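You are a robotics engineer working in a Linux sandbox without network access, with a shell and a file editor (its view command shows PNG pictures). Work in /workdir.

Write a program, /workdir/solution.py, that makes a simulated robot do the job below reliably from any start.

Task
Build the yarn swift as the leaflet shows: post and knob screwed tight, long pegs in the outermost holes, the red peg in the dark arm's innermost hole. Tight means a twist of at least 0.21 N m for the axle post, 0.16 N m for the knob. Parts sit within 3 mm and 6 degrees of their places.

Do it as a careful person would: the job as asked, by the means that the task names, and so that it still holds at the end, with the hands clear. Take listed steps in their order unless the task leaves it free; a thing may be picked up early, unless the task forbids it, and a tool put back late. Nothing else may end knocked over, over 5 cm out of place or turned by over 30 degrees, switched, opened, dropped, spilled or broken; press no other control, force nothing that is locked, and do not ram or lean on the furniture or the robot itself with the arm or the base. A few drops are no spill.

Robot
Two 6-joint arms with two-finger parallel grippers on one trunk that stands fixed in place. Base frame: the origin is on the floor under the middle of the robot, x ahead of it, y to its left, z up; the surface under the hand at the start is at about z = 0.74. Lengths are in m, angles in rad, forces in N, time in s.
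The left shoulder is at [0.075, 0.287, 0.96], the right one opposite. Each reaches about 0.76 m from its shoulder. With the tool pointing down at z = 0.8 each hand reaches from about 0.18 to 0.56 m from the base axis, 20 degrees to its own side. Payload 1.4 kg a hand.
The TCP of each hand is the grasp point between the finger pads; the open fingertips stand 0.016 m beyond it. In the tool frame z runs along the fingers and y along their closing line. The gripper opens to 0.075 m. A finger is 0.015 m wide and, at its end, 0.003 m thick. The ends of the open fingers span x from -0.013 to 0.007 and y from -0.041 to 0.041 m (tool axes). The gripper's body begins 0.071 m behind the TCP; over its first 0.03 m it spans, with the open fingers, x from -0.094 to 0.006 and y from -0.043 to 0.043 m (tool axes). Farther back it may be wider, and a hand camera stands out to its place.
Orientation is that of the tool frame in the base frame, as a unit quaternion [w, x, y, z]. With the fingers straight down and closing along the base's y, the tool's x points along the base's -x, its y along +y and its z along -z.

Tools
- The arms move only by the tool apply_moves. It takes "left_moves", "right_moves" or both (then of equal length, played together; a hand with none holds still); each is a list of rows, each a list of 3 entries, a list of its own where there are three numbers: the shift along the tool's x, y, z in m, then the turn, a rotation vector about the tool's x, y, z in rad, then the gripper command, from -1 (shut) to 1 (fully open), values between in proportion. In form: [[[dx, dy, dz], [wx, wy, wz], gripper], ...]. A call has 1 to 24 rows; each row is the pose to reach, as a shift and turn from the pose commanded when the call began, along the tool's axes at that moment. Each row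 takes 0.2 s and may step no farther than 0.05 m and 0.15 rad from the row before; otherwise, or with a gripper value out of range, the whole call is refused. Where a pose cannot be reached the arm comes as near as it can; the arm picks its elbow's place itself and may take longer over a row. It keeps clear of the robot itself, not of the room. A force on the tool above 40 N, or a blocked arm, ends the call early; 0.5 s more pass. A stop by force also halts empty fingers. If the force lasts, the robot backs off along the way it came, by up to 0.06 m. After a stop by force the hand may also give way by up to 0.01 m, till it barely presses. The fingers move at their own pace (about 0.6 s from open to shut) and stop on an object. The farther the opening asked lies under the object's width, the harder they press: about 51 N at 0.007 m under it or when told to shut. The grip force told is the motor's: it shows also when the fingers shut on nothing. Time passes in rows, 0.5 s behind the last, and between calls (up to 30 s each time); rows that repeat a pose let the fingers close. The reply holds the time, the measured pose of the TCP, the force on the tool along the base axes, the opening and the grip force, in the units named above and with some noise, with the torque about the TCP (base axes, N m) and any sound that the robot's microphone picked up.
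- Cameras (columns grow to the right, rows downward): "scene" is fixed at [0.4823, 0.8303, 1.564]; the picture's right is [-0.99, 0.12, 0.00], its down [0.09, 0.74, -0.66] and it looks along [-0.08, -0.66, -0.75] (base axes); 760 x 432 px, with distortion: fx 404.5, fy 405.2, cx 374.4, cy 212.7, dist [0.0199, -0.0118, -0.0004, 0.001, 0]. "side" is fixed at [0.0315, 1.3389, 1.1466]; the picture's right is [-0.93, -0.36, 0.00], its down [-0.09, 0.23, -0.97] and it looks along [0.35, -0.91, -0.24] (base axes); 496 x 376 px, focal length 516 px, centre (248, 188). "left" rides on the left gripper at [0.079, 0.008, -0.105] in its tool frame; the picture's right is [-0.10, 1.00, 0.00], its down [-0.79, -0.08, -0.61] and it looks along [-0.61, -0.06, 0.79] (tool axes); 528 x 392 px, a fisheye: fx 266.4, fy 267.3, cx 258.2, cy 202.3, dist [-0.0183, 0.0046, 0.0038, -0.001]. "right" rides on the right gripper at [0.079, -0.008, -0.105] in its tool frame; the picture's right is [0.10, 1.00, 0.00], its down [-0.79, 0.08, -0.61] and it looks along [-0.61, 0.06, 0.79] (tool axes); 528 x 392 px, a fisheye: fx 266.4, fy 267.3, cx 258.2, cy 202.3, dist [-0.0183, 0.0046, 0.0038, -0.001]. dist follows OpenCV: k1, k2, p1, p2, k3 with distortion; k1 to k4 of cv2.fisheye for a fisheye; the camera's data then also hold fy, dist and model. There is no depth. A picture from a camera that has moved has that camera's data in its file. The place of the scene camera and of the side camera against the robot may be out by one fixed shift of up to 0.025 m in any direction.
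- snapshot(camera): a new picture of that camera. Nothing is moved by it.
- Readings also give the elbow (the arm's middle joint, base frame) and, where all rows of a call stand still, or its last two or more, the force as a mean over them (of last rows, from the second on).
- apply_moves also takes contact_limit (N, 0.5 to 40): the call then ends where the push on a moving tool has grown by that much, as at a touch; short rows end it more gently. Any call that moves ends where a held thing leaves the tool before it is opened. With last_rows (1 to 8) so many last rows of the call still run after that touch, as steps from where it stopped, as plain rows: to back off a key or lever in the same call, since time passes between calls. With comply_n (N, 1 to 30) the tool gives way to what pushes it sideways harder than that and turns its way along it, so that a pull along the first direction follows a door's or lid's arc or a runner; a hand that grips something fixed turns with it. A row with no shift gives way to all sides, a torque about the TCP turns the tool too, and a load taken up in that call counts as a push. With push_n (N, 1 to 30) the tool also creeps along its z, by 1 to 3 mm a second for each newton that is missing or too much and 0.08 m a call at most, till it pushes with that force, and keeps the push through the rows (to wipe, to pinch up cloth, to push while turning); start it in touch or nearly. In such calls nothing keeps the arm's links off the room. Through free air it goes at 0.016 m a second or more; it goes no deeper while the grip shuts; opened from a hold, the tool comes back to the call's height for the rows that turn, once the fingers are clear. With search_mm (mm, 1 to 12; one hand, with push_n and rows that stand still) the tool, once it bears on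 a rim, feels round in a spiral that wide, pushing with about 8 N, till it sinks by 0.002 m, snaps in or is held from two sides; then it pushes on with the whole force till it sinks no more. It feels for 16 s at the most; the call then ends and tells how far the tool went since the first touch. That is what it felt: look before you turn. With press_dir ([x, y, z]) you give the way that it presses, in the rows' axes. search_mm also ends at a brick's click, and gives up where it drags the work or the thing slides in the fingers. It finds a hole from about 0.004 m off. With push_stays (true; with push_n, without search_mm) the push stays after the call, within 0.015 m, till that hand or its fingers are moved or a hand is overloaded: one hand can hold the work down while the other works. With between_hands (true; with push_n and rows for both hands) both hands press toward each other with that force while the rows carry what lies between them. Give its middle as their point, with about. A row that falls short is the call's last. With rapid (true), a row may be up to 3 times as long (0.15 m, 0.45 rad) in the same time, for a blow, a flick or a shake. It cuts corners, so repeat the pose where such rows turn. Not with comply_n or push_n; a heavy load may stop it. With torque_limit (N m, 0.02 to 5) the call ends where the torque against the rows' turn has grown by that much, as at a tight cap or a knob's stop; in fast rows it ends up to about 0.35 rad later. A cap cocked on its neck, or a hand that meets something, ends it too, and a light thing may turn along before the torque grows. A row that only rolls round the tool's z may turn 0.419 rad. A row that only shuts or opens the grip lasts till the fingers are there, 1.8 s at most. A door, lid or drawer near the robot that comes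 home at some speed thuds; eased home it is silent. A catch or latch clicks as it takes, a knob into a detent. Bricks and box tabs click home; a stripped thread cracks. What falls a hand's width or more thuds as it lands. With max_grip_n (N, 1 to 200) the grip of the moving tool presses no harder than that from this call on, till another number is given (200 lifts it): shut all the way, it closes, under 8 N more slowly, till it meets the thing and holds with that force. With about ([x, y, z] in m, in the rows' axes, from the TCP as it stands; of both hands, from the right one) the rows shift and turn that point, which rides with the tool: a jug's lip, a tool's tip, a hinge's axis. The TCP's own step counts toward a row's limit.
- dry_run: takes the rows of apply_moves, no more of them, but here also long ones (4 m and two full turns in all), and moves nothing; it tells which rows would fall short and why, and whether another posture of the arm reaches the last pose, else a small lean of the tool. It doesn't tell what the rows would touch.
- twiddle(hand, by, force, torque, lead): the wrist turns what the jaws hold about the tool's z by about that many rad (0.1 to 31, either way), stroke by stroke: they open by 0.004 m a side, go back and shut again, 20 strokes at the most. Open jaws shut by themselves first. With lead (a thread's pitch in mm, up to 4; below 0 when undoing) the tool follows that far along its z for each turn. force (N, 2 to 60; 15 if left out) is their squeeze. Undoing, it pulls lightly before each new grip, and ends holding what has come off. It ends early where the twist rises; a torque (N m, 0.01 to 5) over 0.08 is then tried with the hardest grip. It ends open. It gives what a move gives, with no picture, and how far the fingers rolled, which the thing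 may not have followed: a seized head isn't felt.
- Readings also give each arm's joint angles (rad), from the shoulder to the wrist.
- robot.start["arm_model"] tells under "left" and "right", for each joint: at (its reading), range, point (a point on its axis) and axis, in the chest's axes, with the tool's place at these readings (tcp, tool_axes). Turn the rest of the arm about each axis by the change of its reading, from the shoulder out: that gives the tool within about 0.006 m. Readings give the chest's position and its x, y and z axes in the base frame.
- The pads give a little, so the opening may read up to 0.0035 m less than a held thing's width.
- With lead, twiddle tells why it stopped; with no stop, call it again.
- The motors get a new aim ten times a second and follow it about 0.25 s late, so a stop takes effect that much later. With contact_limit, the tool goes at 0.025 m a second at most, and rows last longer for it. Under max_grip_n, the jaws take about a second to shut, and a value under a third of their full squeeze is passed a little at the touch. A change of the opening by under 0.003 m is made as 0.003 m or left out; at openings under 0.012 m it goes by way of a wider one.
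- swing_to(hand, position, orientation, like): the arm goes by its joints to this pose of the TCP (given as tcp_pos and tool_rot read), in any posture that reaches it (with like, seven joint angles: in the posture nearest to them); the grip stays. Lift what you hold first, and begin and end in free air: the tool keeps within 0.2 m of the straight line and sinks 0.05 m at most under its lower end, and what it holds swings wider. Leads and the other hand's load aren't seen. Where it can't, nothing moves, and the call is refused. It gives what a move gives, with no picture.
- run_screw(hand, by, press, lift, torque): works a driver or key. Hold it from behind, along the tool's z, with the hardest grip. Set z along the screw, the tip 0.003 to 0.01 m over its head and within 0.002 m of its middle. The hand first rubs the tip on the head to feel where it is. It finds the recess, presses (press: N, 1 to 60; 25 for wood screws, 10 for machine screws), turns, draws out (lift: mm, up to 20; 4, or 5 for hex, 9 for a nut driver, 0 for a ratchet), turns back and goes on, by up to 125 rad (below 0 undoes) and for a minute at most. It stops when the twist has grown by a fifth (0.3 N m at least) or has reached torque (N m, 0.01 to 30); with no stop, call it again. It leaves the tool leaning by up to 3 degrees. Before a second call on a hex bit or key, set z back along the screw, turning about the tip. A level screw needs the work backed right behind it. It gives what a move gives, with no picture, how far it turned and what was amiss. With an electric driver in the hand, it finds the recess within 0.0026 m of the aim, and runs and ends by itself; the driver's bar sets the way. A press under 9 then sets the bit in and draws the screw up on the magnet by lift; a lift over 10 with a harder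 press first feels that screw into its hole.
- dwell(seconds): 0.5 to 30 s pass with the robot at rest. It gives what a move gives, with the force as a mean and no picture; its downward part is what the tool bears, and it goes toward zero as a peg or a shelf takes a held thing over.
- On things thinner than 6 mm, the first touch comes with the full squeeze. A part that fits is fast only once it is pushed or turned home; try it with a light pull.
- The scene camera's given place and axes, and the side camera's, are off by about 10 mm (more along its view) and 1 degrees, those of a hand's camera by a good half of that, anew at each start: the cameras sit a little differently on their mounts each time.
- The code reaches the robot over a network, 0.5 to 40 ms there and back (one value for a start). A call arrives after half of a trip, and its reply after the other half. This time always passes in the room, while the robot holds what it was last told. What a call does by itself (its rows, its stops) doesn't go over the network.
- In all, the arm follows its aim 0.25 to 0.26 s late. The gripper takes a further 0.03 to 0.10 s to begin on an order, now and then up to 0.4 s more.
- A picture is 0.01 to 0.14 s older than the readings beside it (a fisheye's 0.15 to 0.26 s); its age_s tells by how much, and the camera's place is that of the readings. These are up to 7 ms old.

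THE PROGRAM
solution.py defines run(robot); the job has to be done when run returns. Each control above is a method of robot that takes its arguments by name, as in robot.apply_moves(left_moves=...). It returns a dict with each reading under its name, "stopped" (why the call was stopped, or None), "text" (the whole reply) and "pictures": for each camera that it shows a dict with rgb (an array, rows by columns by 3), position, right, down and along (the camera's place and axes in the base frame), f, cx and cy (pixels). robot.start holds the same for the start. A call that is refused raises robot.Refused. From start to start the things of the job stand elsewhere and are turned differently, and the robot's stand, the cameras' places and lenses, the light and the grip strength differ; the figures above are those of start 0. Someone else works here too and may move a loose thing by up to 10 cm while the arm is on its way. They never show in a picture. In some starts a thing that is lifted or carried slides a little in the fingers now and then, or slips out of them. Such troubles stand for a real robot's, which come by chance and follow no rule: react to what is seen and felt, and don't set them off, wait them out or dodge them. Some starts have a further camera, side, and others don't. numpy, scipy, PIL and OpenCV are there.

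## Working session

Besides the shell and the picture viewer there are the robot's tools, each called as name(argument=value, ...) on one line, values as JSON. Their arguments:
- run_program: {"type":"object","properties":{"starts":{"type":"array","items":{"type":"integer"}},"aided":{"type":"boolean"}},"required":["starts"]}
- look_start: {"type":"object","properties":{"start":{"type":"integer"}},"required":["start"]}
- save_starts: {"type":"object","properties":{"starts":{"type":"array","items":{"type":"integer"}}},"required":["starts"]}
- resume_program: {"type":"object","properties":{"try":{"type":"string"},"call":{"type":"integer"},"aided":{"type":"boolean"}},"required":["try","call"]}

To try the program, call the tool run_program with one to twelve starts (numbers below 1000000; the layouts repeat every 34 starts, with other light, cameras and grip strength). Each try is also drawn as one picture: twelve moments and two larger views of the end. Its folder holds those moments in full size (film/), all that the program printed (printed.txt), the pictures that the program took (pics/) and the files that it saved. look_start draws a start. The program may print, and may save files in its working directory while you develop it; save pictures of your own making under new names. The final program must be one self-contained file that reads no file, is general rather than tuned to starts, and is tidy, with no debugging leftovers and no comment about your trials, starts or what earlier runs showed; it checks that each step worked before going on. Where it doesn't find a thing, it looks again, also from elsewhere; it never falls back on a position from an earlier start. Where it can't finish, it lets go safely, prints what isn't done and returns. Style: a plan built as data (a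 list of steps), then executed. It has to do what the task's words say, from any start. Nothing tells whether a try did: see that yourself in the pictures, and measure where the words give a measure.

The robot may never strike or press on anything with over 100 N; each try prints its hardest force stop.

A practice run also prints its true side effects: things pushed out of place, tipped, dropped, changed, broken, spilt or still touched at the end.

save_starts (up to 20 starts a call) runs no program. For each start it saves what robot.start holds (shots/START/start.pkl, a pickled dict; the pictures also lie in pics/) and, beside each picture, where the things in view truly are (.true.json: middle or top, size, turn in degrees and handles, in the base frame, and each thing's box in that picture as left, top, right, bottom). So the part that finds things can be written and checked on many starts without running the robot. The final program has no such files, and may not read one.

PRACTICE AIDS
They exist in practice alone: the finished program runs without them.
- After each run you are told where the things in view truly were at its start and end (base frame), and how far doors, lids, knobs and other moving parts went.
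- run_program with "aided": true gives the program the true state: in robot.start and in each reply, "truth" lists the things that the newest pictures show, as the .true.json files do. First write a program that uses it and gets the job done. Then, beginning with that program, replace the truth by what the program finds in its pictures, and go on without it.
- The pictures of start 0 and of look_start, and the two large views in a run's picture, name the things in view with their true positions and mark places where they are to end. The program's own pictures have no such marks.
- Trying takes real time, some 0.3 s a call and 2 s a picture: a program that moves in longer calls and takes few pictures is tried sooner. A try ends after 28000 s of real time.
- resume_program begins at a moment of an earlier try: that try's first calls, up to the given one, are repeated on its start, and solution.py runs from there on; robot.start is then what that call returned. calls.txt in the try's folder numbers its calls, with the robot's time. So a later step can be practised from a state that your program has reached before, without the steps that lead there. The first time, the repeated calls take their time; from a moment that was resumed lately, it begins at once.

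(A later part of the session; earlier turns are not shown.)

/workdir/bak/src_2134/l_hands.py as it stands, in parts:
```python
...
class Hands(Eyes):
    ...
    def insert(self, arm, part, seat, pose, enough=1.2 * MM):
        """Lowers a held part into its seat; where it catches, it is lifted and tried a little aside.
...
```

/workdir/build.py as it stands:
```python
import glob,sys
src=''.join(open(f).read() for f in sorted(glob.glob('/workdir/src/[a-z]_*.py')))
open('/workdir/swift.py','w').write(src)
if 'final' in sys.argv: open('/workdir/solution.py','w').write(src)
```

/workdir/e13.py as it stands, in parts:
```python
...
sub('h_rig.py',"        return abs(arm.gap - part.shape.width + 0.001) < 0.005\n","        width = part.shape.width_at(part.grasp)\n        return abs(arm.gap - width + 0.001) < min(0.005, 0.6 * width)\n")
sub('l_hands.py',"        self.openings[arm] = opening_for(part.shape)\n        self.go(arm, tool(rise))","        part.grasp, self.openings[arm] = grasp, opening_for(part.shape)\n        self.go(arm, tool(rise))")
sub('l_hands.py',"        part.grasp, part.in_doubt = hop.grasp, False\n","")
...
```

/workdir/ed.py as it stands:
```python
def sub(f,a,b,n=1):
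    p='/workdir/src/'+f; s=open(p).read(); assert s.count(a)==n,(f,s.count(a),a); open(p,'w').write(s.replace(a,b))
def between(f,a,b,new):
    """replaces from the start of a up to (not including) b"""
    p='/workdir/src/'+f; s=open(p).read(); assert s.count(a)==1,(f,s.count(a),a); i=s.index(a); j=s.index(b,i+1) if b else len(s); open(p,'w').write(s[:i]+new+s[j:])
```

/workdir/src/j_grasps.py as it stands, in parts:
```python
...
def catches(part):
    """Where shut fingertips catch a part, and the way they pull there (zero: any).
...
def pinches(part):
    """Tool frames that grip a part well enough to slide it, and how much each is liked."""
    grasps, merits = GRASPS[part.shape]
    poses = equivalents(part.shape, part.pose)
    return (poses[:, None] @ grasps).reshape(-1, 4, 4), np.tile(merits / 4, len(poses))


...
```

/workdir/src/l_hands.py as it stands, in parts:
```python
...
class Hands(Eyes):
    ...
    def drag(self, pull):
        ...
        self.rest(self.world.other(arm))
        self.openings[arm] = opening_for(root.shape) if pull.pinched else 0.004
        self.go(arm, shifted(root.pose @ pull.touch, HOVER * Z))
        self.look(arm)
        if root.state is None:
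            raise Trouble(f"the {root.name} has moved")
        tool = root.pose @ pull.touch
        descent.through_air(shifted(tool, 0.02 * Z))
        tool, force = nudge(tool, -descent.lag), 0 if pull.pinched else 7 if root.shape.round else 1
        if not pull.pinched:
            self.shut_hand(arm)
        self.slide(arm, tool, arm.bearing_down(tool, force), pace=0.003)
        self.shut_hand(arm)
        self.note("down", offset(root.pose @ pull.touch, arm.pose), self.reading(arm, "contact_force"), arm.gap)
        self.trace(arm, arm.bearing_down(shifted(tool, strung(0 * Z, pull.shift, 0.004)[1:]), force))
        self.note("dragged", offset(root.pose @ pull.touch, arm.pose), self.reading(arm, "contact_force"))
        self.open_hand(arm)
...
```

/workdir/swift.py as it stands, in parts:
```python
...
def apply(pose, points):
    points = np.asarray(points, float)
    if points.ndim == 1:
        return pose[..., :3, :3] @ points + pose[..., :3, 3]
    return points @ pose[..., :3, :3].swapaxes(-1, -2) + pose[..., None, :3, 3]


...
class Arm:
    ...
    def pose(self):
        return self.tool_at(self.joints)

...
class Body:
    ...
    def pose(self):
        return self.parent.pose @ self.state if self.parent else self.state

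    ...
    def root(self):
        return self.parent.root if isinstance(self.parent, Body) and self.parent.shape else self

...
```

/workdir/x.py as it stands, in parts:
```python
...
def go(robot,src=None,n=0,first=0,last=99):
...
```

```bash
cd /workdir && cat src/m_fitting.py src/n_builder.py src/z_plan.py
```

```text
# ---------------------------------------------------------------- fitting parts into their seats

SEARCH = [np.zeros(3)] + [radius * MM * spins(2, 2.4 * k)[:, 0]
                          for k, radius in enumerate(np.linspace(0.6, 2.0, 10))]
# Height of the TCP over a screw's seat while it is turned.
SCREW_GRIP = {POST: 0.036, KNOB: 0.027}
# How far above its seat a screw stands before it is turned.
THREAD_LENGTH = 0.007
# The angle by which the rotor tips between its washers when one arm is pressed down.
ROTOR_PLAY = 3.3 * DEG
# How far the fingers may lean while they bring a part into its seat.
STEEPEST = {POST: 10 * DEG, KNOB: 10 * DEG, WASHER: 22 * DEG, DARK_ARM: 36 * DEG, LIGHT_ARM: 36 * DEG}


def place_at(parts, part, seat):
    pose = parts[seat.parent].pose @ seat.local
    return Place(equivalents(part.shape, pose), seat.depth + 0.02, STEEPEST.get(part.shape, PI))


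def seated(part, seat):
    """The pose in its seat that is nearest to a part's own."""
    turn = heading(inv(seat.local) @ part.local)
    turns_freely = part.shape.round or part.shape is DARK_ARM
    return seat.local @ frame(axes=spins(2, turn if turns_freely else turn - wrap(turn, PI)))


def sits(part, seat):
    if part.parent is None or part.parent.name != seat.parent:
        return False
    miss = offset(seated(part, seat), part.local)
    return norm(miss[:2]) < 3 * MM and miss[2] < 3 * MM and norm(miss[3:]) < 5 * DEG


class Fitting(Descent):
    """Brings a held part down into a seat; where it catches, it is lifted and tried a little aside."""

    def __init__(self, rig, arm, part, seat, pose):
        super().__init__(rig, arm)
        self.part, self.seat, self.parent = part, seat, rig.parts[seat.parent]
        self.local, self.tipped = inv(self.parent.pose) @ pose, frame()
        self.aside, self.tries = np.zeros(3), iter(SEARCH)

    def home(self):
        if self.parent.root.state is None:
            raise Trouble(f"the {self.parent.name} has moved")
        return self.parent.pose @ self.tipped @ self.local

    def tool(self, height):
        return shifted(self.home(), self.aside + height * Z) @ inv(self.part.local)

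    def height(self):
        return (self.part.pose - self.home())[2, 3]

    def bearing(self):
        return self.rig.reading(self.arm, "contact_force")[2]

    def look(self):
        self.rig.look(self.arm)
        if not firmly_held(self.part):
            raise Trouble(f"the {self.part.name} has shifted in the fingers")

    def approach(self):
        self.rig.rest(self.rig.world.other(self.arm))
        self.rig.go(self.arm, self.tool(self.seat.depth + 0.025))
        self.look()
        self.through_air(self.tool(self.seat.depth + 0.014))
        self.through_air(self.tool(self.seat.depth + 0.009))
        self.look()
        self.through_air(self.tool(self.seat.depth + 0.003))

    def jostle(self, share):
        """Allows for what the touch may have done to the swift."""
        self.rig.world.loosen(self.parent.root, share * JOSTLED)
        if self.parent.mover is not self.parent.root:
            self.rig.world.loosen(self.parent.mover, share * ROTOR_BUMPED)

    def try_aside(self, height):
        """Looks again, and comes down to just over a catch at the next place to be tried."""
        self.look()
        self.aside = next(self.tries, None)
        if self.aside is None or height > self.seat.depth + 0.009:
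            self.rig.world.loosen(self.part, SLIP / 3)
            raise Trouble(f"the {self.part.name} doesn't go in")
        self.through_air(self.tool(height + 0.003))

    def lower(self, rest=0.0):
        """For a loose fit, in which the part comes to rest at some height."""
        self.approach()
        target, enough = np.inf, rest + min(0.004, (self.seat.depth - rest) / 2)
        while target > rest - 0.002 or self.height() > enough:
            target = max(self.height() - 0.011, rest - 0.005)
            self.to(self.tool(target), pace=0.0015)
            self.rig.note("lower", offset(self.home(), self.part.pose), self.aside)
            if (height := self.height()) > max(enough, target + 0.004):
                self.to(self.tool(height + 0.009), pace=0.004)
                self.jostle(0.35)
                self.try_aside(height)
        self.jostle(0.7)

    def press(self, force):
        """Presses a peg for as long as it sinks. The rotor first tips as far as it can."""
        self.tipped = frame(axes=rot(ROTOR_PLAY * np.cross(Z, unit(self.local[:3, 3] * [1, 1, 0]))))
        before = np.inf
        while -0.011 < self.height() < before - 0.8 * MM:
            before = self.height()
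            self.rig.slide(self.arm, self.arm.bearing_down(self.tool(before), force), pace=0.003)
            self.rig.note("press", force, offset(self.home(), self.part.pose), self.rig.reading(self.arm, "contact_force"))

    def enter(self):
        """For a peg's tight fit: it is in when it bears low down, or when the rotor hangs on it."""
        self.approach()
        depth = self.seat.depth
        while True:
            self.to(self.tool(depth - 0.006), pace=0.0015)
            self.press(11)
            if self.height() > 0.005:
                self.press(17)
            if self.height() < 0.005 and self.bearing() > 5:
                return
            self.tipped = frame()
            self.to(self.tool(depth + 0.009), pace=0.004)
            self.rig.note("up", self.bearing(), self.height())
            if self.bearing() < -2.5 and self.height() < depth + 0.004:
                return
            self.jostle(0.7)
            self.try_aside(depth)

    def press_home(self, force):
        """Presses a peg that stands in its hole, and lets the rotor come level again."""
        self.press(force)
        if self.height() > 0:
            self.press(23)
        self.tipped, self.aside = frame(), np.zeros(3)
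        self.rig.slide(self.arm, self.tool(0.002), pace=0.003)
        self.jostle(1)


class Fitter(Hands):
    """Screws, turns the rotor and checks seats."""

    def confirm(self, part, seat):
        """Checks by pictures that a part which was let go sits in its seat."""
        world, believed = self.world, self.world.remember()
        arm = min(self.arms, key=lambda arm: norm((arm.pose - part.pose)[:3, 3]))
        world.put(part, part.parent, seated(part, seat), spread(0.3, 0.7))
        view = self.look(arm)
        self.note("seat", part.name, offset(seated(part, seat), part.local), self.verdict(view, part), np.round(world.support(view, [part]).get(part, (0, 0)), 2))
        if not (sits(part, seat) and self.verdict(view, part)):
            world.recall(believed)
            world.loosen(part, spread(2, 2))
            self.lift(arm, 0.015)
            view = self.look(arm)
            self.note("seat2", part.name, offset(seated(part, seat), part.local), self.verdict(view, part))
            if part.state is None or not sits(part, seat) or self.verdict(view, part) is False:
                raise Trouble(f"the {part.name} isn't in its seat")
        world.pin(part, seated(part, seat), spread(0.2, 0.2))
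        if part.shape.round:
            part.state = seat.local

    def turning_range(self, arm, part, seat, grasp):
        """The pose from which a screw can be turned farthest clockwise, and that angle."""
        place = place_at(self.parts, part, seat)
        scores = rate(self.space(part), arm, part.shape, place, grasp[None])[:, 0]
        good = scores > scores.max() - 0.6
        runs = [np.argmin(np.r_[good[start::-1], good[:start:-1]]) for start in range(len(good))]
        if max(runs) < 4:
            raise Trouble("there is no room to turn the hand")
        return place.poses[np.argmax(runs)], (max(runs) - 1) * 2 * PI / len(good)

    def stroke(self, arm, part, seat, span, wanted):
        """Turns a gripped screw clockwise by span, bearing down on it. Tells whether it got tight."""
        axis = apply(self.parts[seat.parent].pose, seat.local[:3, 3])
        yaw, height = heading(arm.pose), arm.pose[2, 3] - axis[2]

        def tool(angle, force):
            return arm.bearing_down(frame(axis + height * Z, tool_axes(yaw + PI - angle)), force)

        self.slide(arm, tool(0, 12), pace=0.004)
        free = self.trace(arm, tool(np.r_[np.arange(0.1, span, 0.1), span], 12), torque_limit=0.12)
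        angle, twists = span / 2 + wrap(yaw - heading(arm.pose) - span / 2), [0, 0]
        self.note("stroke", angle, self.reading(arm, "moment"), self.reading(arm, "contact_force"), offset(tool(angle, 0), arm.pose), height)
        while not free and angle < span and len(twists) < 26 and np.mean(twists[-2:]) < wanted:
            angle += 0.03
            self.slide(arm, tool(angle, 24), pace=0.005)
            twists.append(self.reading(arm, "moment")[2])
        if not free:
            self.note("twists", np.round(twists, 2).tolist(), self.reading(arm, "contact_force"), offset(tool(angle, 0), arm.pose))
        self.slide(arm, frame(axis + (height + 0.002) * Z, tool_axes(heading(arm.pose) + PI)), pace=0.005)
        return np.mean(twists[-2:]) >= wanted

    def screw_down(self, arm, part, seat, wanted):
        """Turns a screw that stands on its thread until it takes the twist wanted."""
        world, grasp = self.world, frame(SCREW_GRIP[part.shape] * Z, DOWN)
        start, span = self.turning_range(arm, part, seat, grasp)
        yaw = heading(start)

        def tool(angle):
            return frame(apply(part.parent.pose, seat.local[:3, 3]), spins(2, yaw - angle)) @ grasp

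        def turned_by():
            return span / 2 + wrap(yaw - PI - heading(arm.pose) - span / 2)

        if arm not in self.shut:
            self.reach_for(arm, part, inv(part.pose) @ tool(0), HOVER)
            self.close_on(arm, part)
        for _ in range(25):
            tight = self.stroke(arm, part, seat, span - turned_by(), wanted)
            self.open_hand(arm)
            world.loosen(part.root, JOSTLED)
            world.loosen(part, spread((0, 0, 1), 0))
            if part.shape is KNOB:
                world.loosen(self.parts["dark arm"], ROTOR_BUMPED / 2)
            if tight:
                return
            self.trace(arm, tool(np.r_[np.arange(turned_by(), 0, -0.12), 0, 0]))
            self.look(arm)
            if part.root.state is None:
                raise Trouble("the base has moved")
            self.slide(arm, tool(0))
            self.close_on(arm, part)
        raise Trouble(f"the {part.name} doesn't get tight")

    def rotor_angle(self):
        return heading(inv(self.parts["base"].pose) @ self.parts["dark arm"].pose)

    def rotor_turned(self, angle):
        """The dark arm's pose on the post if the rotor is turned on by an angle."""
        return frame(axes=spins(2, angle)) @ self.parts["dark arm"].local

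    def supposing_turn(self, angle):
        return self.world.supposing(self.parts["dark arm"], self.rotor_turned(angle))

    def plan_sweep(self, angle):
        """The best hand, bar and grasp with which to lead the rotor through an angle."""
        options = []
        for bar in (self.parts["dark arm"], self.parts["light arm"]):
            grasps, merits = GRASPS[bar.shape]
            radii = np.abs(grasps[:, 0, 3])
            grasps, merits = grasps[radii > 0.05], (merits + 25 * radii)[radii > 0.05]
            for arm in self.arms:
                scores = 0
                for share in np.linspace(0, 1, 6):
                    with self.supposing_turn(share * angle):
                        place = as_it_lies(bar.shape, bar.pose)
                        scores = np.minimum(scores, rate(self.space(), arm, bar.shape, place, grasps))
                way, index = np.unravel_index((scores + merits).argmax(), scores.shape)
                options.append((scores[way, index] + merits[index], arm, bar, (frame(), HALF_TURN)[way] @ grasps[index]))
        return max(options, key=by_score)

    def sweep(self, angle):
        """Leads the rotor round with the fingers astride one of its arms."""
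        for angle in (angle, angle / 2):
            score, arm, bar, grasp = self.plan_sweep(angle)
            if np.isfinite(score):
                break
        else:
            raise Trouble("no hand can turn the rotor")
        self.note("sweep", angle / DEG, arm.name, bar.name, grasp[:3, 3], score)
        self.reach_for(arm, bar, grasp, HOVER)
        self.open_hand(arm, bar.shape.width + 0.004)
        hub, start = bar.pose[:3, 3], arm.pose
        angles = np.r_[strung([0], [angle + math.copysign(0.04, angle)], 0.05)[1:, 0], angle + math.copysign(0.04, angle)]
        aim = self.aimed(arm)
        self.trace(arm, [turned(aim, hub, step * Z) for step in angles])
        bar.mover.state = self.rotor_turned(heading(arm.pose @ inv(start)))
        self.open_hand(arm, opening_for(bar.shape))
        self.lift(arm, HOVER)
        self.world.loosen(self.parts["dark arm"], ROTOR_BUMPED)
        self.world.loosen(bar.root, JOSTLED)
        self.look(arm)

    def turn_rotor(self, target, tolerance):
        """Turns the rotor until the dark arm stands at an angle to the base."""
        for _ in range(7):
            angle = wrap(target - self.rotor_angle())
            self.note("rotor", angle / DEG)
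            if abs(angle) < tolerance:
                return
            self.sweep(angle / math.ceil(abs(angle) / (0.6 * PI)))
        raise Trouble("the rotor doesn't stay where it is turned")

    def note(self, *what):
        pass


# ---------------------------------------------------------------- the steps

class Builder(Fitter):
    """The kinds of step. Each goes on from whatever state the belief tells and checks its result."""

    def __init__(self, robot):
        super().__init__(robot)
        self.site, self.hub, self.holder_home, self.holes = None, None, None, {}
        self.seats = {"outermost": OUTER_SEATS}

    def spots(self, space, part, clear_of=None):
        """Places on the table where a part is in nobody's way."""
        poses = free_poses(space, part.shape)
        poses = poses[hinders(part.name, poses, self.site) > 0.025]
        if clear_of:
            poses = poses[gap_between(poses, part.shape, clear_of) > 0.1]
        return [as_it_lies(part.shape, pose) for pose in poses]

    def later_space(self, part):
        """What is in the way now, and the bars that are still to go in before a part."""
        space = self.space(part)
        space.things += [(SHAPES[name], self.site @ in_swift(name))
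                         for name in bars_before(part.name) if self.parts[name].parent is None]
        return space

    def plan(self, part, goal, direct=True, clear_of=None, leeway=0.0):
        space, source = self.space(part), as_it_lies(part.shape, part.pose, leeway)
        if part.name in SEATS and part.parent:
            source = source._replace(rise=SEATS[part.name].depth + 0.02)
        return plan_hop(space, self.later_space(part), self.arms, part, source, goal,
                        lambda: self.spots(space, part, clear_of), direct)

    def set_aside(self, arm, part):
        """Puts a held part down at a free place near by."""
        places = self.spots(self.space(part), part)
        places.sort(key=lambda place: norm(place.poses[0, :3, 3] - part.pose[:3, 3]))
        for least in (-1, -np.inf):
            for place in places:
                if self.ratings(arm, part, place).max() > least:
                    return self.put_down(arm, part, place)
        raise Trouble(f"there is no place for the {part.name}")

    def empty_hands(self):
        for arm in self.arms:
            if part := self.world.held_by(arm):
                self.set_aside(arm, part)

    def goal_for(self, part):
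        if part.name == "base":
            return as_it_lies(BASE, self.site)
        return place_at(self.parts, part, SEATS[part.name])._replace(
            poses=equivalents(part.shape, self.site @ in_swift(part.name)))

    def loose_parts(self):
        return [part for part in self.obstacles() if part.name in SEATS and part.parent is None]

    def free_up(self, part):
        """Drags a part that no hand can take up, or makes room beside it. Tells whether it could."""
        holder = self.parts["holder"]
        if part.root is part and (pull := self.plan_pull(part, part, 0.09)):
            self.drag(pull)
            return True
        gaps = {other: gap_between(other.pose, other.shape, part) for other in self.loose_parts() if other is not part}
        for other in sorted(gaps, key=gaps.get):
            if gaps[other] < 0.1 and (hop := self.plan(other, self.goal_for(other), False, part)):
                self.note("aside", other.name)
                self.pick(other, hop)
                self.put_down(hop.arm, other, hop.target)
                return True
        if norm(holder.pose[:3, 3] - self.holder_home) < 0.017 and (pull := self.plan_pull(holder, part, 0.026)):
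            self.drag(pull)
            return True
        return False

    def take_up(self, part, goal, direct=True):
        """Picks a part up for the next hop toward its goal."""
        self.empty_hands()
        for _ in range(5):
            self.locate(part)
            if (hop := self.plan(part, goal, direct)) or not self.free_up(part):
                break
        hop = hop or self.plan(part, goal, direct, leeway=LEEWAY)
        if hop is None:
            raise Trouble(f"no hand can take the {part.name} there")
        self.note("hop", part.name, hop.arm.name, hop.grasp[:3, 3], lean(hop.grasp), hop.target.poses[0][:3, 3])
        self.pick(part, hop)
        return hop

    def bring(self, part, goal):
        """Gets a part into a hand that can take it to its goal, and tells which hand."""
        for _ in range(6):
            if part.parent in self.arms and firmly_held(part) and self.ratings(part.parent, part, goal).max() > -np.inf:
                return part.parent
            hop = self.take_up(part, goal)
            if hop.target is not goal:
                self.put_down(hop.arm, part, hop.target)
        raise Trouble(f"the {part.name} doesn't stay in the hand as needed")

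    def keep_site(self):
        """Tows the swift back if it has got away from the place chosen for it."""
        base = self.parts["base"]
        shift = (self.hub - base.pose[:3, 3]) * [1, 1, 0]
        if norm(shift) > 0.03 and (pull := self.best_pull(base, None, shift)):
            self.empty_hands()
            self.drag(pull)
        self.site = base.pose

    def badly_placed(self, part):
        """Whether a loose part lies on the site, or the swift would shut it in."""
        return (hinders(part.name, part.pose, self.site) < 0.012
                or self.access(part, self.later_space(part), -LEEWAY) == -np.inf < self.access(part))

    def prepare(self, part):
        """Finds what is missing and takes loose parts out of the way."""
        self.locate(part, self.parts["base"], self.parts["holder"])
        if part.name != "base":
            self.keep_site()
        for other in self.loose_parts():
            if other is not part and other.state is not None and self.badly_placed(other):
                hop = self.take_up(other, self.goal_for(other), direct=False)
                self.put_down(hop.arm, other, hop.target)

    def lay_out(self):
        self.locate(self.parts["base"], self.parts["holder"])
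        self.site = choose_site(self.world, self.room)
        self.hub = self.site[:3, 3]
        if self.holder_home is None:
            self.holder_home = self.parts["holder"].pose[:3, 3]

    def gather(self):
        """Drags in the parts that lie out of reach while the table is still open."""
        self.empty_hands()
        for part in self.loose_parts():
            for _ in range(4):
                if part.state is None or np.isfinite(self.access(part)) or not self.free_up(part):
                    break
        self.lay_out()

    def set_out(self, name):
        base = self.parts[name]
        self.prepare(base)

        def off_site():
            miss = offset(self.site, base.pose)
            return base.parent or norm(miss[:2]) > 0.008 or abs(wrap(heading(base.pose) - heading(self.site), PI)) > 5 * DEG

        if off_site():
            goal = self.goal_for(base)
            self.put_down(self.bring(base, goal), base, goal)
        if base.state is None or off_site():
            raise Trouble("the base isn't at its site")

    def fitting(self, part, seat):
        arm = self.bring(part, place_at(self.parts, part, seat))
        return Fitting(self, arm, part, seat, self.best_pose(arm, part, place_at(self.parts, part, seat)))

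    def fit(self, name):
        part, seat = self.parts[name], SEATS[name]
        self.prepare(part)
        if not sits(part, seat):
            fitting = self.fitting(part, seat)
            fitting.lower()
            self.let_go(fitting.arm, part, fitting.parent, seat.depth + 0.02)
        if name == "washer 2":
            self.world.loosen(self.parts["dark arm"], ROTOR_BUMPED / 3)
        self.confirm(part, seat)

    def screw(self, name, twist):
        part, seat = self.parts[name], SEATS[name]
        self.prepare(part)
        arm = self.world.arms["left"]
        if part.parent is not self.parts[seat.parent]:
            arm = self.bring(part, place_at(self.parts, part, seat))
            start, _ = self.turning_range(arm, part, seat, inv(part.local))
            fitting = Fitting(self, arm, part, seat, start)
            fitting.lower(THREAD_LENGTH)
            self.world.attach(part, fitting.parent)
        self.screw_down(arm, part, seat, twist)
        self.lift(arm, 0.05)
        self.confirm(part, seat)

    def choose_hole(self, part, seats):
        """A free hole and the quarter of the rotor's turn at which the peg goes in best."""
        options = []
        for target in ASKEW + np.arange(4) * PI / 2:
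            angle = wrap(target - self.rotor_angle())
            with self.supposing_turn(angle):
                space = self.space(part)
                source = rate_all(space, self.arms, part.shape, as_it_lies(part.shape, part.pose))
                for seat in seats:
                    if not any(seat is taken for taken in self.holes.values()):
                        goal = rate_all(space, self.arms, part.shape, place_at(self.parts, part, seat))
                        score = max((source + goal).max(), goal.max() - 3 * HOP_COST) - 0.15 * abs(angle)
                        score -= 30 * max(0, 0.26 - (self.parts[seat.parent].pose @ seat.local)[0, 3])
                        options.append((score, target, seat))
        self.note("holes", sorted(round(option[0], 1) for option in options)[-4:])
        return max(options, key=by_score)[1:]

    def find_inner_hole(self):
        """Tells on which side of the post the dark arm has its extra hole."""
        self.locate(self.parts["base"])
        arm, views = self.parts["dark arm"], []
        for view in self.look_from_afar(arm.pose[:3, 3]):
            views.append(view)
            self.refit(views)
            contrasts = [hole_contrast(views, arm.pose @ seat.local) for seat in INNER_SEATS]
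            self.note("inner", np.array(contrasts))
            if len(views) > 1 and max(contrasts) > 0.1 + 2 * min(contrasts):
                self.seats["innermost"] = [INNER_SEATS[np.argmax(contrasts)]]
                return
        raise Trouble("the innermost hole isn't to be seen")

    def plug(self, name, kind):
        part = self.parts[name]
        self.prepare(part)
        if part.root is self.parts["base"]:
            seat = self.holes[name]
            hop = self.plan(part, place_at(self.parts, part, seat))
            if hop is None:
                raise Trouble(f"no hand can press the {name} again")
            pose = part.parent.pose @ seated(part, seat)
            self.grip(part, hop)
            fitting = Fitting(self, hop.arm, part, seat, pose)
            fitting.press_home(21)
        else:
            self.holes.pop(name, None)
            target, seat = self.choose_hole(part, self.seats[kind])
            if abs(wrap(target - self.rotor_angle())) > 10 * DEG:
                self.empty_hands()
                self.turn_rotor(target, 10 * DEG)
            self.holes[name] = seat
            fitting = self.fitting(part, seat)
            fitting.enter()
            fitting.press_home(17)
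        self.let_go(fitting.arm, part, fitting.parent, 0.05)
        self.confirm(part, seat)

    def square_rotor(self):
        self.turn_rotor(self.rotor_angle() - wrap(self.rotor_angle(), PI), 3 * DEG)

    def withdraw(self):
        self.empty_hands()
        for arm in self.arms:
            self.rest(arm)


# ---------------------------------------------------------------- the job

Step = namedtuple("Step", "text action arguments")
# The twists lie well above those asked for, since the joints' friction is read with them.
PLAN = [
    Step("look over the table", "survey", ()),
    Step("choose where to build", "lay_out", ()),
    Step("bring all parts within reach", "gather", ()),
    Step("set out the base", "set_out", ("base",)),
    Step("cross the foot over the base", "fit", ("foot",)),
    Step("screw the axle post tight", "screw", ("post", 0.36)),
    Step("put the first washer on", "fit", ("washer 1",)),
    Step("put the dark arm on", "fit", ("dark arm",)),
    Step("cross the light arm over it", "fit", ("light arm",)),
    Step("put the second washer on", "fit", ("washer 2",)),
    Step("screw the knob tight", "screw", ("knob", 0.31)),
    *[Step(f"press {name} into an outermost hole", "plug", (name, "outermost")) for name in LONG_PEGS],
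    Step("find the dark arm's innermost hole", "find_inner_hole", ()),
    Step("press the red peg into it", "plug", ("red peg", "innermost")),
    Step("turn the arms in line with the base", "square_rotor", ()),
    Step("take the hands clear", "withdraw", ()),
]
ATTEMPTS = 8


def carry_out(builder, step):
    for _ in range(ATTEMPTS):
        try:
            getattr(builder, step.action)(*step.arguments)
            return True
        except Trouble as trouble:
            print(f"{step.text}: {trouble}")
            builder.recover()
    return False


def run(robot):
    builder = Builder(robot)
    for number, step in enumerate(PLAN):
        if not carry_out(builder, step):
            carry_out(builder, PLAN[-1])
            print("Not done:", "; ".join(step.text for step in PLAN[number:-1]))
            return
    print("The swift is built.")
```

```bash
cd /workdir && cat src/h_rig.py src/i_eyes.py
```

```text
# ---------------------------------------------------------------- talking to the robot

ROWS_PER_CALL = 24


class Rig:
    """Moves the arms in terms of their true poses and keeps the belief up with the readings."""

    def __init__(self, robot):
        self.robot, self.world, self.room = robot, World(SHAPES), Room()
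        self.arms, self.parts = list(self.world.arms.values()), self.world.parts
        self.aims, self.openings, self.shut = {}, dict.fromkeys(self.arms, FULL_GAP), set()
        self.take(robot.start)
        for arm in self.arms:
            self.resync(arm)

    def take(self, reply):
        self.reply = reply
        for arm in self.arms:
            joints = np.delete(self.reading(arm, "joint angles"), 2)
            # The position of the TCP is read more finely than the joints are.
            slopes = joint_jacobian(arm.side, joints)[:3]
            miss = self.reading(arm, "tcp_pos") - forward(arm.side, joints)[0][:3, 3]
            joints += slopes.T @ np.linalg.solve(slopes @ slopes.T + 0.04 * np.eye(3), miss)
            self.world.move_arm(arm, joints)
            arm.gap = float(self.reading(arm, "finger_gap"))

    def reading(self, arm, name):
        return np.array(self.reply[f"{arm.name}_{name}"])

    def call(self, control, **arguments):
        try:
            self.take(getattr(self.robot, control)(**arguments))
        except self.robot.Refused as refusal:
            raise Trouble(f"{control} was refused: {refusal}") from refusal
        return self.reply

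    def picture(self, arm):
        picture = self.robot.snapshot(camera=arm.name)["pictures"][arm.name]
        return View(picture, arm, self.world.other(arm))

    def resync(self, arm):
        self.aims[arm] = forward(arm.side, arm.joints)[0]

    def send(self, arm, aims, **options):
        """Plays frames, given as the tool is read, as rows. Tells whether all were played."""
        for first in range(0, len(aims), ROWS_PER_CALL):
            batch = aims[first:first + ROWS_PER_CALL]
            steps = inv(self.aims[arm]) @ batch
            grip = -1 if arm in self.shut else 2 * self.openings[arm] / FULL_GAP - 1
            rows = [[step[:3, 3].tolist(), rotvec(step).tolist(), grip] for step in steps]
            reply = self.call("apply_moves", **{f"{arm.name}_moves": rows}, **options)
            self.aims[arm] = batch[-1]
            if reply["stopped"] or "out of reach" in reply["text"]:
                self.resync(arm)
                return False
        return True

    def follow(self, arm, path, speed=1.0):
        """Goes along postures, easing in and out."""
        tools = forward(arm.side, path)[0]
        steps = inv(tools[:-1]) @ tools[1:]
        rows = np.r_[0, np.cumsum(np.maximum(norm(steps[:, :3, 3]) / 0.04, norm(rotvec(steps)) / 0.12) + 1e-9)]
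        count = math.ceil(rows[-1] / speed) + 2
        pace = np.minimum(np.minimum(np.arange(count) + 1, np.arange(count)[::-1] + 1), 3).cumsum()
        places = np.r_[pace, pace[-1]] / pace[-1] * rows[-1]
        joints = np.stack([np.interp(places, rows, column) for column in path.T], -1)
        if not self.send(arm, forward(arm.side, joints)[0]):
            raise Trouble(f"the {arm.name} arm was stopped on its way")
        lag = offset(self.aims[arm], forward(arm.side, arm.joints)[0])
        if norm(lag[:3]) > 0.012 or norm(lag[3:]) > 2.5 * DEG:
            self.resync(arm)

    def obstacles(self, *without):
        return [part for part in self.world.known() if part.root.parent is None and part not in without]

    def go_to(self, arm, joints):
        """Takes a free path to a posture."""
        load = self.world.held_by(arm)
        space = Space(self.room, self.obstacles(), [(arm, arm.joints) for arm in self.arms])
        gap = arm.gap if arm in self.shut else self.openings[arm]
        path = find_path(space, arm, joints, gap, load, self.world.random)
        self.follow(arm, path, 0.6 if load else 1.0)

    def go(self, arm, tool):
        self.go_to(arm, np.clip(arm.joints_for(tool)[0], LOWEST + 0.01, HIGHEST - 0.01))

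    def aimed(self, arm):
        """The true pose that the present command stands for."""
        return arm.tool_at(backward(arm.side, self.aims[arm])[0])

    def trace(self, arm, tools, **options):
        """Plays true poses as rows."""
        return self.send(arm, forward(arm.side, arm.joints_for(np.asarray(tools))[0])[0], **options)

    def slide(self, arm, *tools, pace=0.012):
        """Goes in straight lines from pose to pose."""
        rows = [self.aimed(arm)]
        for tool in tools:
            start, twist = rows[-1], offset(rows[-1], tool)
            count = math.ceil(max(norm(twist[:3]) / pace, norm(twist[3:]) / 0.08, 1))
            rows += [nudge(start, twist * share) for share in np.linspace(0, 1, count + 1)[1:]] + [tool]
        if not self.trace(arm, rows[1:]):
            raise Trouble(f"the {arm.name} arm was stopped on its way")

    def shut_hand(self, arm):
        self.shut.add(arm)
        self.send(arm, np.array([self.aims[arm]] * 3))

    def open_hand(self, arm, opening=None):
        self.shut.discard(arm)
        self.openings[arm] = opening or self.openings[arm]
        self.send(arm, np.array([self.aims[arm]] * 3))

    def grips(self, arm, part):
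        width = part.shape.width_at(part.grasp)
        return abs(arm.gap - width + 0.001) < min(0.005, 0.6 * width)

    def lift(self, arm, height, pace=0.012):
        self.slide(arm, shifted(arm.pose, height * Z), pace=pace)


class Descent:
    """Lowers a hand step by step, learning how far it comes to rest from its command."""

    def __init__(self, rig, arm):
        self.rig, self.arm, self.lag, self.steps = rig, arm, np.zeros(6), 0

    def to(self, tool, lift=0.0, pace=0.002):
        """Comes down on a pose, after first rising over it if a lift is given."""
        aim = nudge(tool, -self.lag)
        self.rig.slide(self.arm, *[shifted(aim, lift * Z)] * (lift > 0), aim, pace=pace)
        return offset(tool, self.arm.pose)

    def learn(self, miss):
        self.steps += 1
        self.lag += np.clip(miss, -spread(10, 2), spread(10, 2)) / min(self.steps, 3)

    def through_air(self, tool, pace=0.004):
        self.learn(self.to(tool, pace=pace))


# ---------------------------------------------------------------- looking

# Poses at which the hands rest and from which they look over the table: x, y, heading and tilt.
RESTS = {"left": (0.25, 0.46, 0.7, 0), "right": (0.26, -0.3, 0, 0)}
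LOOKOUTS = {
    "left": [(0.27, 0.3, 0, 0), (0.3, 0.12, -1.6, 0), (0.42, 0.1, -0.55, 0.4), (0.46, 0.3, 0, 0.6),
             (0.42, 0.5, 0.5, 0.4), (0.3, 0.46, 1.5, 0), (0.4, 0.34, -1, 0.25)],
    "right": [(0.27, -0.28, 0, 0), (0.3, -0.12, 1.6, 0), (0.42, -0.1, 0.55, 0.4), (0.46, -0.26, 0, 0.6),
              (0.36, -0.22, -0.9, 0.2)],
}
CREEP = spread(0.5, 0.6)
SLIP = spread((5, 0.5, 5), (1, 8, 1))
JOSTLED = spread((1, 1, 0), (0, 0, 0.7))
NUDGED = spread((5, 5, 0), (0, 0, 4))
ROTOR_BUMPED = spread(0, (0.2, 0.2, 3))


def lookout(x, y, yaw, tilt):
    return frame((x, y, 1.0), tool_axes(yaw, tilt))


class Eyes(Rig):
    """Finds the parts and keeps track of them."""

    def __init__(self, robot):
        super().__init__(robot)
        self.sought = []
        for arm in self.arms:
            arm.table_tone = table_tone(robot.start["pictures"][arm.name])

    def rest(self, arm):
        pose = lookout(*RESTS[arm.name])
        if norm(offset(arm.pose, pose)) > 0.2 or norm(arm.pose[:3, 3] - pose[:3, 3]) > 0.03:
            self.go(arm, pose)

    def space(self, *without):
        """For planning: what is in the way of a hand while the other one rests."""
        postures = [(arm, arm.joints_for(lookout(*RESTS[arm.name]))[0]) for arm in self.arms]
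        return Space(self.room, self.obstacles(*without), postures)

    def missing(self):
        return [part for part in self.parts.values() if part.root.state is None]

    def family(self, bearer):
        return [part for part in self.world.known() if part.rides_on(bearer)]

    def find_beneath(self, views, part):
        """Looks for a part in the seat over which it was last seen."""
        for seat in [SEATS[part.name]] if part.name in SEATS else PEG_SEATS if part.name in IN_HOLDER else ():
            parent = self.parts[seat.parent]
            if parent.root.state is not None and part.last_seen[2, 3] > TABLE + 0.004:
                last = inv(parent.pose @ seat.local) @ part.last_seen
                if norm(last[:2, 3]) < 0.012:
                    local = seat.local @ frame(axes=spins(2, heading(last)))
                    return find_in_seat(self.world, views, part, parent, local, strung(0, seat.depth, 0.005))
        return False

    def find_missing(self, views):
        for part in self.parts.values():
            if part.state is None and part.parent is None:
                if part.name not in IN_HOLDER or self.parts["holder"].state is not None:
                    if not self.find_beneath(views, part):
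                        find(self.world, self.room, views, part)
        self.take(self.reply)

    def survey(self):
        """Calibrates both arms on the long parts, maps the table and finds all parts."""
        world, views = self.world, []
        for arm in self.arms[::-1]:
            self.rest(arm)
        for arm in self.arms:
            for pose in LOOKOUTS[arm.name]:
                self.go(arm, lookout(*pose))
                views.append(view := self.picture(arm))
                world.fit(view, [arm])
                view.mask_robot()
                world.fit(view, world.known())
                for part in self.missing():
                    if not part.shape.round:
                        find(world, self.room, [view], part)
            self.rest(arm)
        self.refit(views)
        for part in self.parts.values():
            world.forget(part)
        self.find_missing(views)
        self.refit(views)
        for view in views:
            self.room.add(view)
        self.room.map_edges(world.known())

    def look_from_afar(self, spot):
        """Yields pictures from all lookouts, those near a spot first; never twice from one place."""
        stations = [(arm, lookout(*pose)) for arm in self.arms for pose in LOOKOUTS[arm.name]]
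        stations.sort(key=lambda station: norm(apply(station[1], (-0.18, 0, 0.24)) - spot))
        for arm, pose in stations:
            with suppress(Trouble):
                self.rest(self.world.other(arm))
                self.go(arm, nudge(pose, self.world.random.uniform(-1, 1, 6) * spread((20, 30, 0), (0, 0, 8))))
                yield self.look(arm)

    def locate(self, *needed):
        """Looks for the parts that are needed or have newly gone missing."""
        def wanted():
            return [part for part in self.missing() if part in needed or part not in self.sought]

        views = []
        for view in self.look_from_afar(wanted()[0].root.last_seen[:3, 3]) if wanted() else ():
            views.append(view)
            self.find_missing(views)
            if not wanted():
                break
        self.sought = self.missing()
        for part in wanted():
            raise Trouble(f"the {part.name} isn't to be seen")

    def refit(self, views):
        for view in views:
            self.world.revisit(view)
            self.world.fit(view, self.world.known())
        self.take(self.reply)

    def verdict(self, view, part):
        """Whether a picture shows a part where it is thought to be; None if it can't tell."""
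        share, length = self.world.support(view, [part]).get(part, (0, 0))
        table, in_view = coverage(view, part, BLUE)
        if length < (14 if part.shape.round else 45):
            return None
        if share < 0.35 or table > 0.3 and in_view > 0.3 and share < 0.6:
            return False
        return True if share > 0.5 else None

    def look(self, arm):
        """Corrects the belief by a new picture, and finds again what has moved."""
        world, view, held = self.world, self.picture(arm), self.world.held_by(arm)
        if held:
            if not self.grips(arm, held):
                raise Trouble(f"the {held.name} has slipped out")
            world.loosen(held, CREEP)
        parts, before = [part for part in world.known() if part.root.parent in (None, arm)], world.remember()
        world.fit(view, parts)
        doubted = [part.mover for part in parts
                   if (part is part.mover or not part.shape.round) and self.verdict(view, part) is False]
        astray = [part for part in parts if part in doubted]
        if astray:
            world.recall(before)
            world.fit(view, [part for part in parts if part.mover not in astray])
        for mover in astray:
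            if mover.root.state is not None:
                self.follow_up(view, mover)
        if held:
            held.in_doubt = held in astray and self.verdict(view, held) is False
        return view

    def follow_up(self, view, mover):
        """Tries poses near by for a part that doesn't show as expected; forgets it if it is gone."""
        world, parts = self.world, [part for part in self.world.known() if part.mover is mover]
        believed, bare = world.remember(), coverage(view, mover, BLUE)[0] > 0.3

        def edges():
            return sum(evidence(world, view, part) for part in parts)

        def colours():
            return sum(colour_at(view, part.shape.colour, apply(part.pose, part.shape.balls[:, :3])).sum()
                       for part in parts)

        def best_of(moves, measure):
            def measured(local):
                with world.supposing(mover, local):
                    return measure()
            return max(mover.local @ moves, key=measured)

        def fit_from(local, doubt):
            mover.state = local
            world.loosen(mover, doubt)
            world.fit(view, parts)

        if mover is not mover.root:
            starts, doubt = [best_of(frame(axes=spins(2, DEG * outward(3, 20))), colours)], ROTOR_BUMPED
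        elif mover.parent:
            down = -mover.parent.pose[2, :3] * [1, 0, 1]
            starts, doubt = shifted(mover.local, np.outer(np.arange(5) * 0.007, down)), SLIP
        else:
            starts, doubt = [mover.local], NUDGED
        outcomes = [(edges() + 4, believed)]
        world.fit(view, parts)
        outcomes.append((edges() + 4, world.remember()))
        for start in starts:
            world.recall(believed)
            fit_from(start, doubt)
            if mover is mover.root and not mover.shape.round:
                fit_from(best_of(frame(np.outer(outward(1.5 * MM, 20), X)), edges), JOSTLED)
            outcomes.append((edges(), world.remember()))
        world.recall(best := max(outcomes, key=by_score)[1])
        if mover.parent is None and not (verdict := self.verdict(view, mover)):
            world.recall(believed)
            world.forget(mover)
            anew = verdict is False and mover.shape.round and find(world, self.room, [view], mover)
            if not (anew or bare):
                world.recall(best)
```

```bash
cd /workdir && cat > /tmp/e1.py <<'EOF'
from ed import *
between('src/j_grasps.py','def catches(part):','def pinches(part):','''def catches(part):
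    """Where shut fingertips catch a part (behind a bar, in a disc's hole) and the way they pull there (zero: any)."""
    shape = part.shape
    if shape.round:
        return [(apply(part.pose, shape.height * Z), 0 * Z)] * (shape.height < shape.width)
    return [(apply(part.pose, (share * shape.length, side * (shape.width / 2 + 0.02), 0.005)), -side * part.pose[:3, 1])
            for share in (0, 0.2, -0.2, 0.4, -0.4) for side in (1, -1)]


''')
EOF
cat ed.py; cp /tmp/e1.py e1.py; python3 e1.py; grep -n "def catches" -A12 src/j_grasps.py; grep -n "tilts, rolls" src/j_grasps.py; grep -n "tilts, rolls" bak/src_027/j_grasps.py
```

```text
def sub(f,a,b,n=1):
    p='/workdir/src/'+f; s=open(p).read(); assert s.count(a)==n,(f,s.count(a),a); open(p,'w').write(s.replace(a,b))
def between(f,a,b,new):
    """replaces from the start of a up to (not including) b"""
    p='/workdir/src/'+f; s=open(p).read(); assert s.count(a)==1,(f,s.count(a),a); i=s.index(a); j=s.index(b,i+1) if b else len(s); open(p,'w').write(s[:i]+new+s[j:])
115:def catches(part):
116-    """Where shut fingertips catch a part, and the way they pull there (zero: any).
117-
118-    That is behind a bar, in a disc's hole, or on the tip of a lying part, which they press down.
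119-    """
120-    shape = part.shape
121-    if shape.round and shape.height < shape.width:
122-        return [(apply(part.pose, shape.height * Z), 0 * Z)]
123-    if shape.round:
124-        tip = apply(part.pose, (shape.height - 0.012) * Z)
125-        return [(np.r_[tip[:2], TABLE + 0.005], part.pose[:3, 2])] * (lean(part.pose) > PI / 4)
126-    return [(apply(part.pose, (share * shape.length, side * (shape.width / 2 + 0.02), 0.005)), -side * part.pose[:3, 1])
127-            for share in (0, 0.2, -0.2, 0.4, -0.4) for side in (1, -1)]
140:    tilts, rolls = np.reshape(np.meshgrid(DEG * np.array([-30, -15, 0, 20, 30, 36, 42, 50, 56, 62, 68]), outward(PI / 4, 2)), (2, -1))
141:    axes = tool_axes(math.atan2(out[1], out[0]), tilts, rolls)
132:    tilts, rolls = np.reshape(np.meshgrid(DEG * np.array([-30, -15, 0, 20, 30, 36, 42, 50, 56, 62, 68]), outward(PI / 4, 2)), (2, -1))
133:    axes = tool_axes(math.atan2(out[1], out[0]), tilts, rolls)Traceback (most recent call last):
  File "/workdir/e1.py", line 2, in <module>
    between('src/j_grasps.py','def catches(part):','def pinches(part):','''def catches(part):
    ~~~~~~~^^^^^^^^^^^^^^^^^^^^^^^^^^^^^^^^^^^^^^^^^^^^^^^^^^^^^^^^^^^^^^^^^^^^^^^^^^^^^^^^^^
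        """Where shut fingertips catch a part (behind a bar, in a disc's hole) and the way they pull there (zero: any)."""
        ^^^^^^^^^^^^^^^^^^^^^^^^^^^^^^^^^^^^^^^^^^^^^^^^^^^^^^^^^^^^^^^^^^^^^^^^^^^^^^^^^^^^^^^^^^^^^^^^^^^^^^^^^^^^^^^^^^
    ...<6 lines>...
    
    
    ''')
    ^^^^
  File "/workdir/ed.py", line 5, in between
    p='/workdir/src/'+f; s=open(p).read(); assert s.count(a)==1,(f,s.count(a),a); i=s.index(a); j=s.index(b,i+1) if b else len(s); open(p,'w').write(s[:i]+new+s[j:])
                           ~~~~^^^
FileNotFoundError: [Errno 2] No such file or directory: '/workdir/src/src/j_grasps.py'
```

```bash
cd /workdir && sed -i "s#'src/j_grasps.py'#'j_grasps.py'#" e1.py && python3 e1.py && cat > e1.py <<'EOF'
from ed import *
sub('l_hands.py',"0 if pull.pinched else 7 if root.shape.round else 1","0 if pull.pinched else 7 if root.shape.round else 1")
EOF
python3 build.py && export OMP_NUM_THREADS=1 && time python3 fake.py 6 106 206 2 104 204 2>&1 | tail -12; cat fake.py | head -80
```

```text
6 19s site [0.39 0.14] -165 hops 17 aside 0 drag 1 sweeps 3 span [3.9, 3.9] holes [-0.3, -0.3, -0.5, -0.5, -0.3] [] ok
106 20s site [0.39 0.14] -165 hops 17 aside 0 drag 0 sweeps 3 span [3.9, 3.9] holes [-0.3, -0.3, -0.5, -0.5, -0.3] [] ok
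206 2s site [0.39 0.14] -165 hops 3 aside 0 drag 0 sweeps 0 span [] holes [] [] FAIL screw the axle post tight: no hand can take the post there
104 14s site [0.42 0.15] -15 hops 16 aside 0 drag 0 sweeps 3 span [3.9, 3.9] holes [-0.1, -0.3, -0.4, -0.4, -0.4] [] ok
2 26s site [0.4  0.12] 15 hops 16 aside 0 drag 0 sweeps 5 span [3.9, 3.9] holes [-0.2, -0.5, -0.4, -0.5, -0.5] [] ok
204 14s site [0.41 0.16] -15 hops 16 aside 0 drag 0 sweeps 3 span [3.9, 3.9] holes [-0.1, -0.3, -0.4, -0.5, -0.4] [] ok
"""kinematic dry run of the whole plan on a layout's truth"""
from t7 import *
import traceback
def real(run):
    j=load(Builder,f'runs/{run}/s1.pkl'); return j.world,j.room
def shaken(n):
    """layout n%100; n//100 seeds the errors of the stands"""
    w,room=fake(n%100)
    if n>=100:
        r=np.random.default_rng(n); d=np.r_[r.normal(0,.009,2),0]; e=np.r_[r.normal(0,.007,2),r.normal(0,.002),0,0,0]
        for p in w.parts.values():
            if p.parent is None: p.state=shifted(p.state,d)
        room.table=np.roll(room.table,np.round(d[:2]/CELL).astype(int),(0,1)); room.map_edges(w.known())
        for a in w.arms.values():
            st=a.state.copy(); st[0]+=e*a.side+r.normal(0,1,6)*spread(0,.3); st[1]+=r.normal(0,1,6)*spread(5,2.5); a.state=st; w.move_arm(a,a.joints_for(lookout(*RESTS[a.name]))[0])
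    return w,room
def arg(a): return int(a) if a.isdigit() else a
class Fake(Builder):
    def __init__(s,start,verbose=False):
        s.world,s.room=shaken(start) if isinstance(start,int) else real(start); s.arms,s.parts=list(s.world.arms.values()),s.world.parts
        s.aims,s.openings,s.shut={},dict.fromkeys(s.arms,FULL_GAP),set(); s.site,s.holes,s.sought,s.holder_home=None,{},[],None; s.seats={'outermost':OUTER_SEATS}; s.v=verbose; s.log=[]; s.reply={}; s.worst=1
        for a in s.arms: s.resync(a)
    def survey(s): pass
    def find_inner_hole(s): s.seats['innermost']=INNER_SEATS[:1]
    def drag(s,u): p=u.part; s.pd=dragged(p,None if u.pinched else apply(p.pose@u.touch,FINGERTIP),u.shift)[-1]; super().drag(u)
    def find_missing(s,views):
        for p in s.parts.values():
            if p.state is None: p.state=s.pd
    def note(s,*w):
        if w[0] in('hop','aside','sweep','holes','drag'): s.log.append(w)
        if s.v and w[0] not in('lower','press','seat','down','dragged'): print(*w)
    def reading(s,a,n): return np.zeros(3)
    def look(s,a): return None
    def verdict(s,v,p): return True
    def confirm(s,p,seat):
        t=heading(inv(seat.local)@p.local); p.state=seat.local@frame(axes=spins(2,0 if p.shape.round else t-wrap(t,PI)))
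    def grips(s,a,p): return True
    def stroke(s,a,p,seat,span,w): s.log.append(('span',round(float(span),1))); return True
    def send(s,a,aims,**o):
        j,st=backward(a.side,aims); steps=inv(np.r_[[s.aims[a]],aims[:-1]])@aims
        assert norm(steps[:,:3,3]).max()<.05 and norm(rotvec(steps)).max()<.15,'step'
        if freedom(j,st).min()<-.02: s.log.append(('LIMIT',freedom(j,st).min().round(2),traceback.extract_stack()[-3].name,traceback.extract_stack()[-4].name))
        s.world.move_arm(a,j[-1]); s.aims[a]=aims[-1]; p=s.world.held_by(a); a.gap=(p.shape.width if p else .03) if a in s.shut else s.openings[a]; return True
def press(s,force): s.rig.slide(s.arm,s.tool(0))
Fitting.bearing=lambda s:10
Fitting.press=press
def one(st,verbose=False):
    t=time.time(); j=Fake(st,verbose); ok='ok'
    for step in PLAN:
        try: getattr(j,step.action)(*step.arguments)
        except Trouble as e:
            ok=f'FAIL {step.text}: {e}'
            if verbose: traceback.print_exc()
            break
    c=lambda k:sum(w[0]==k for w in j.log)
    print(st,f'{time.time()-t:.0f}s site',j.site[:2,3].round(2),round(heading(j.site)/DEG),'hops',c('hop'),'aside',c('aside'),'drag',c('drag'),'sweeps',c('sweep'),'span',[w[1] for w in j.log if w[0]=='span'],'holes',[float(w[1][-1]) for w in j.log if w[0]=='holes'],[w for w in j.log if w[0]=='LIMIT'][:2],ok,flush=True)
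    return j
if __name__=='__main__':
    if len(sys.argv)==2: one(arg(sys.argv[1]),True)
    else:
        from multiprocessing import Pool
        def f(s): one(s)
        Pool(2).map(f,[arg(a) for a in sys.argv[1:]] or range(34),1)
real	0m49.828s
user	1m34.355s
sys	0m0.404s
```

```bash
cd /workdir && cp -r src bak/src_032 && cat > solution.py <<'EOF'
import sys; sys.path.insert(0,'/workdir')
from x import go
def run(robot): go(robot)
EOF
```

```text
(no output)
```

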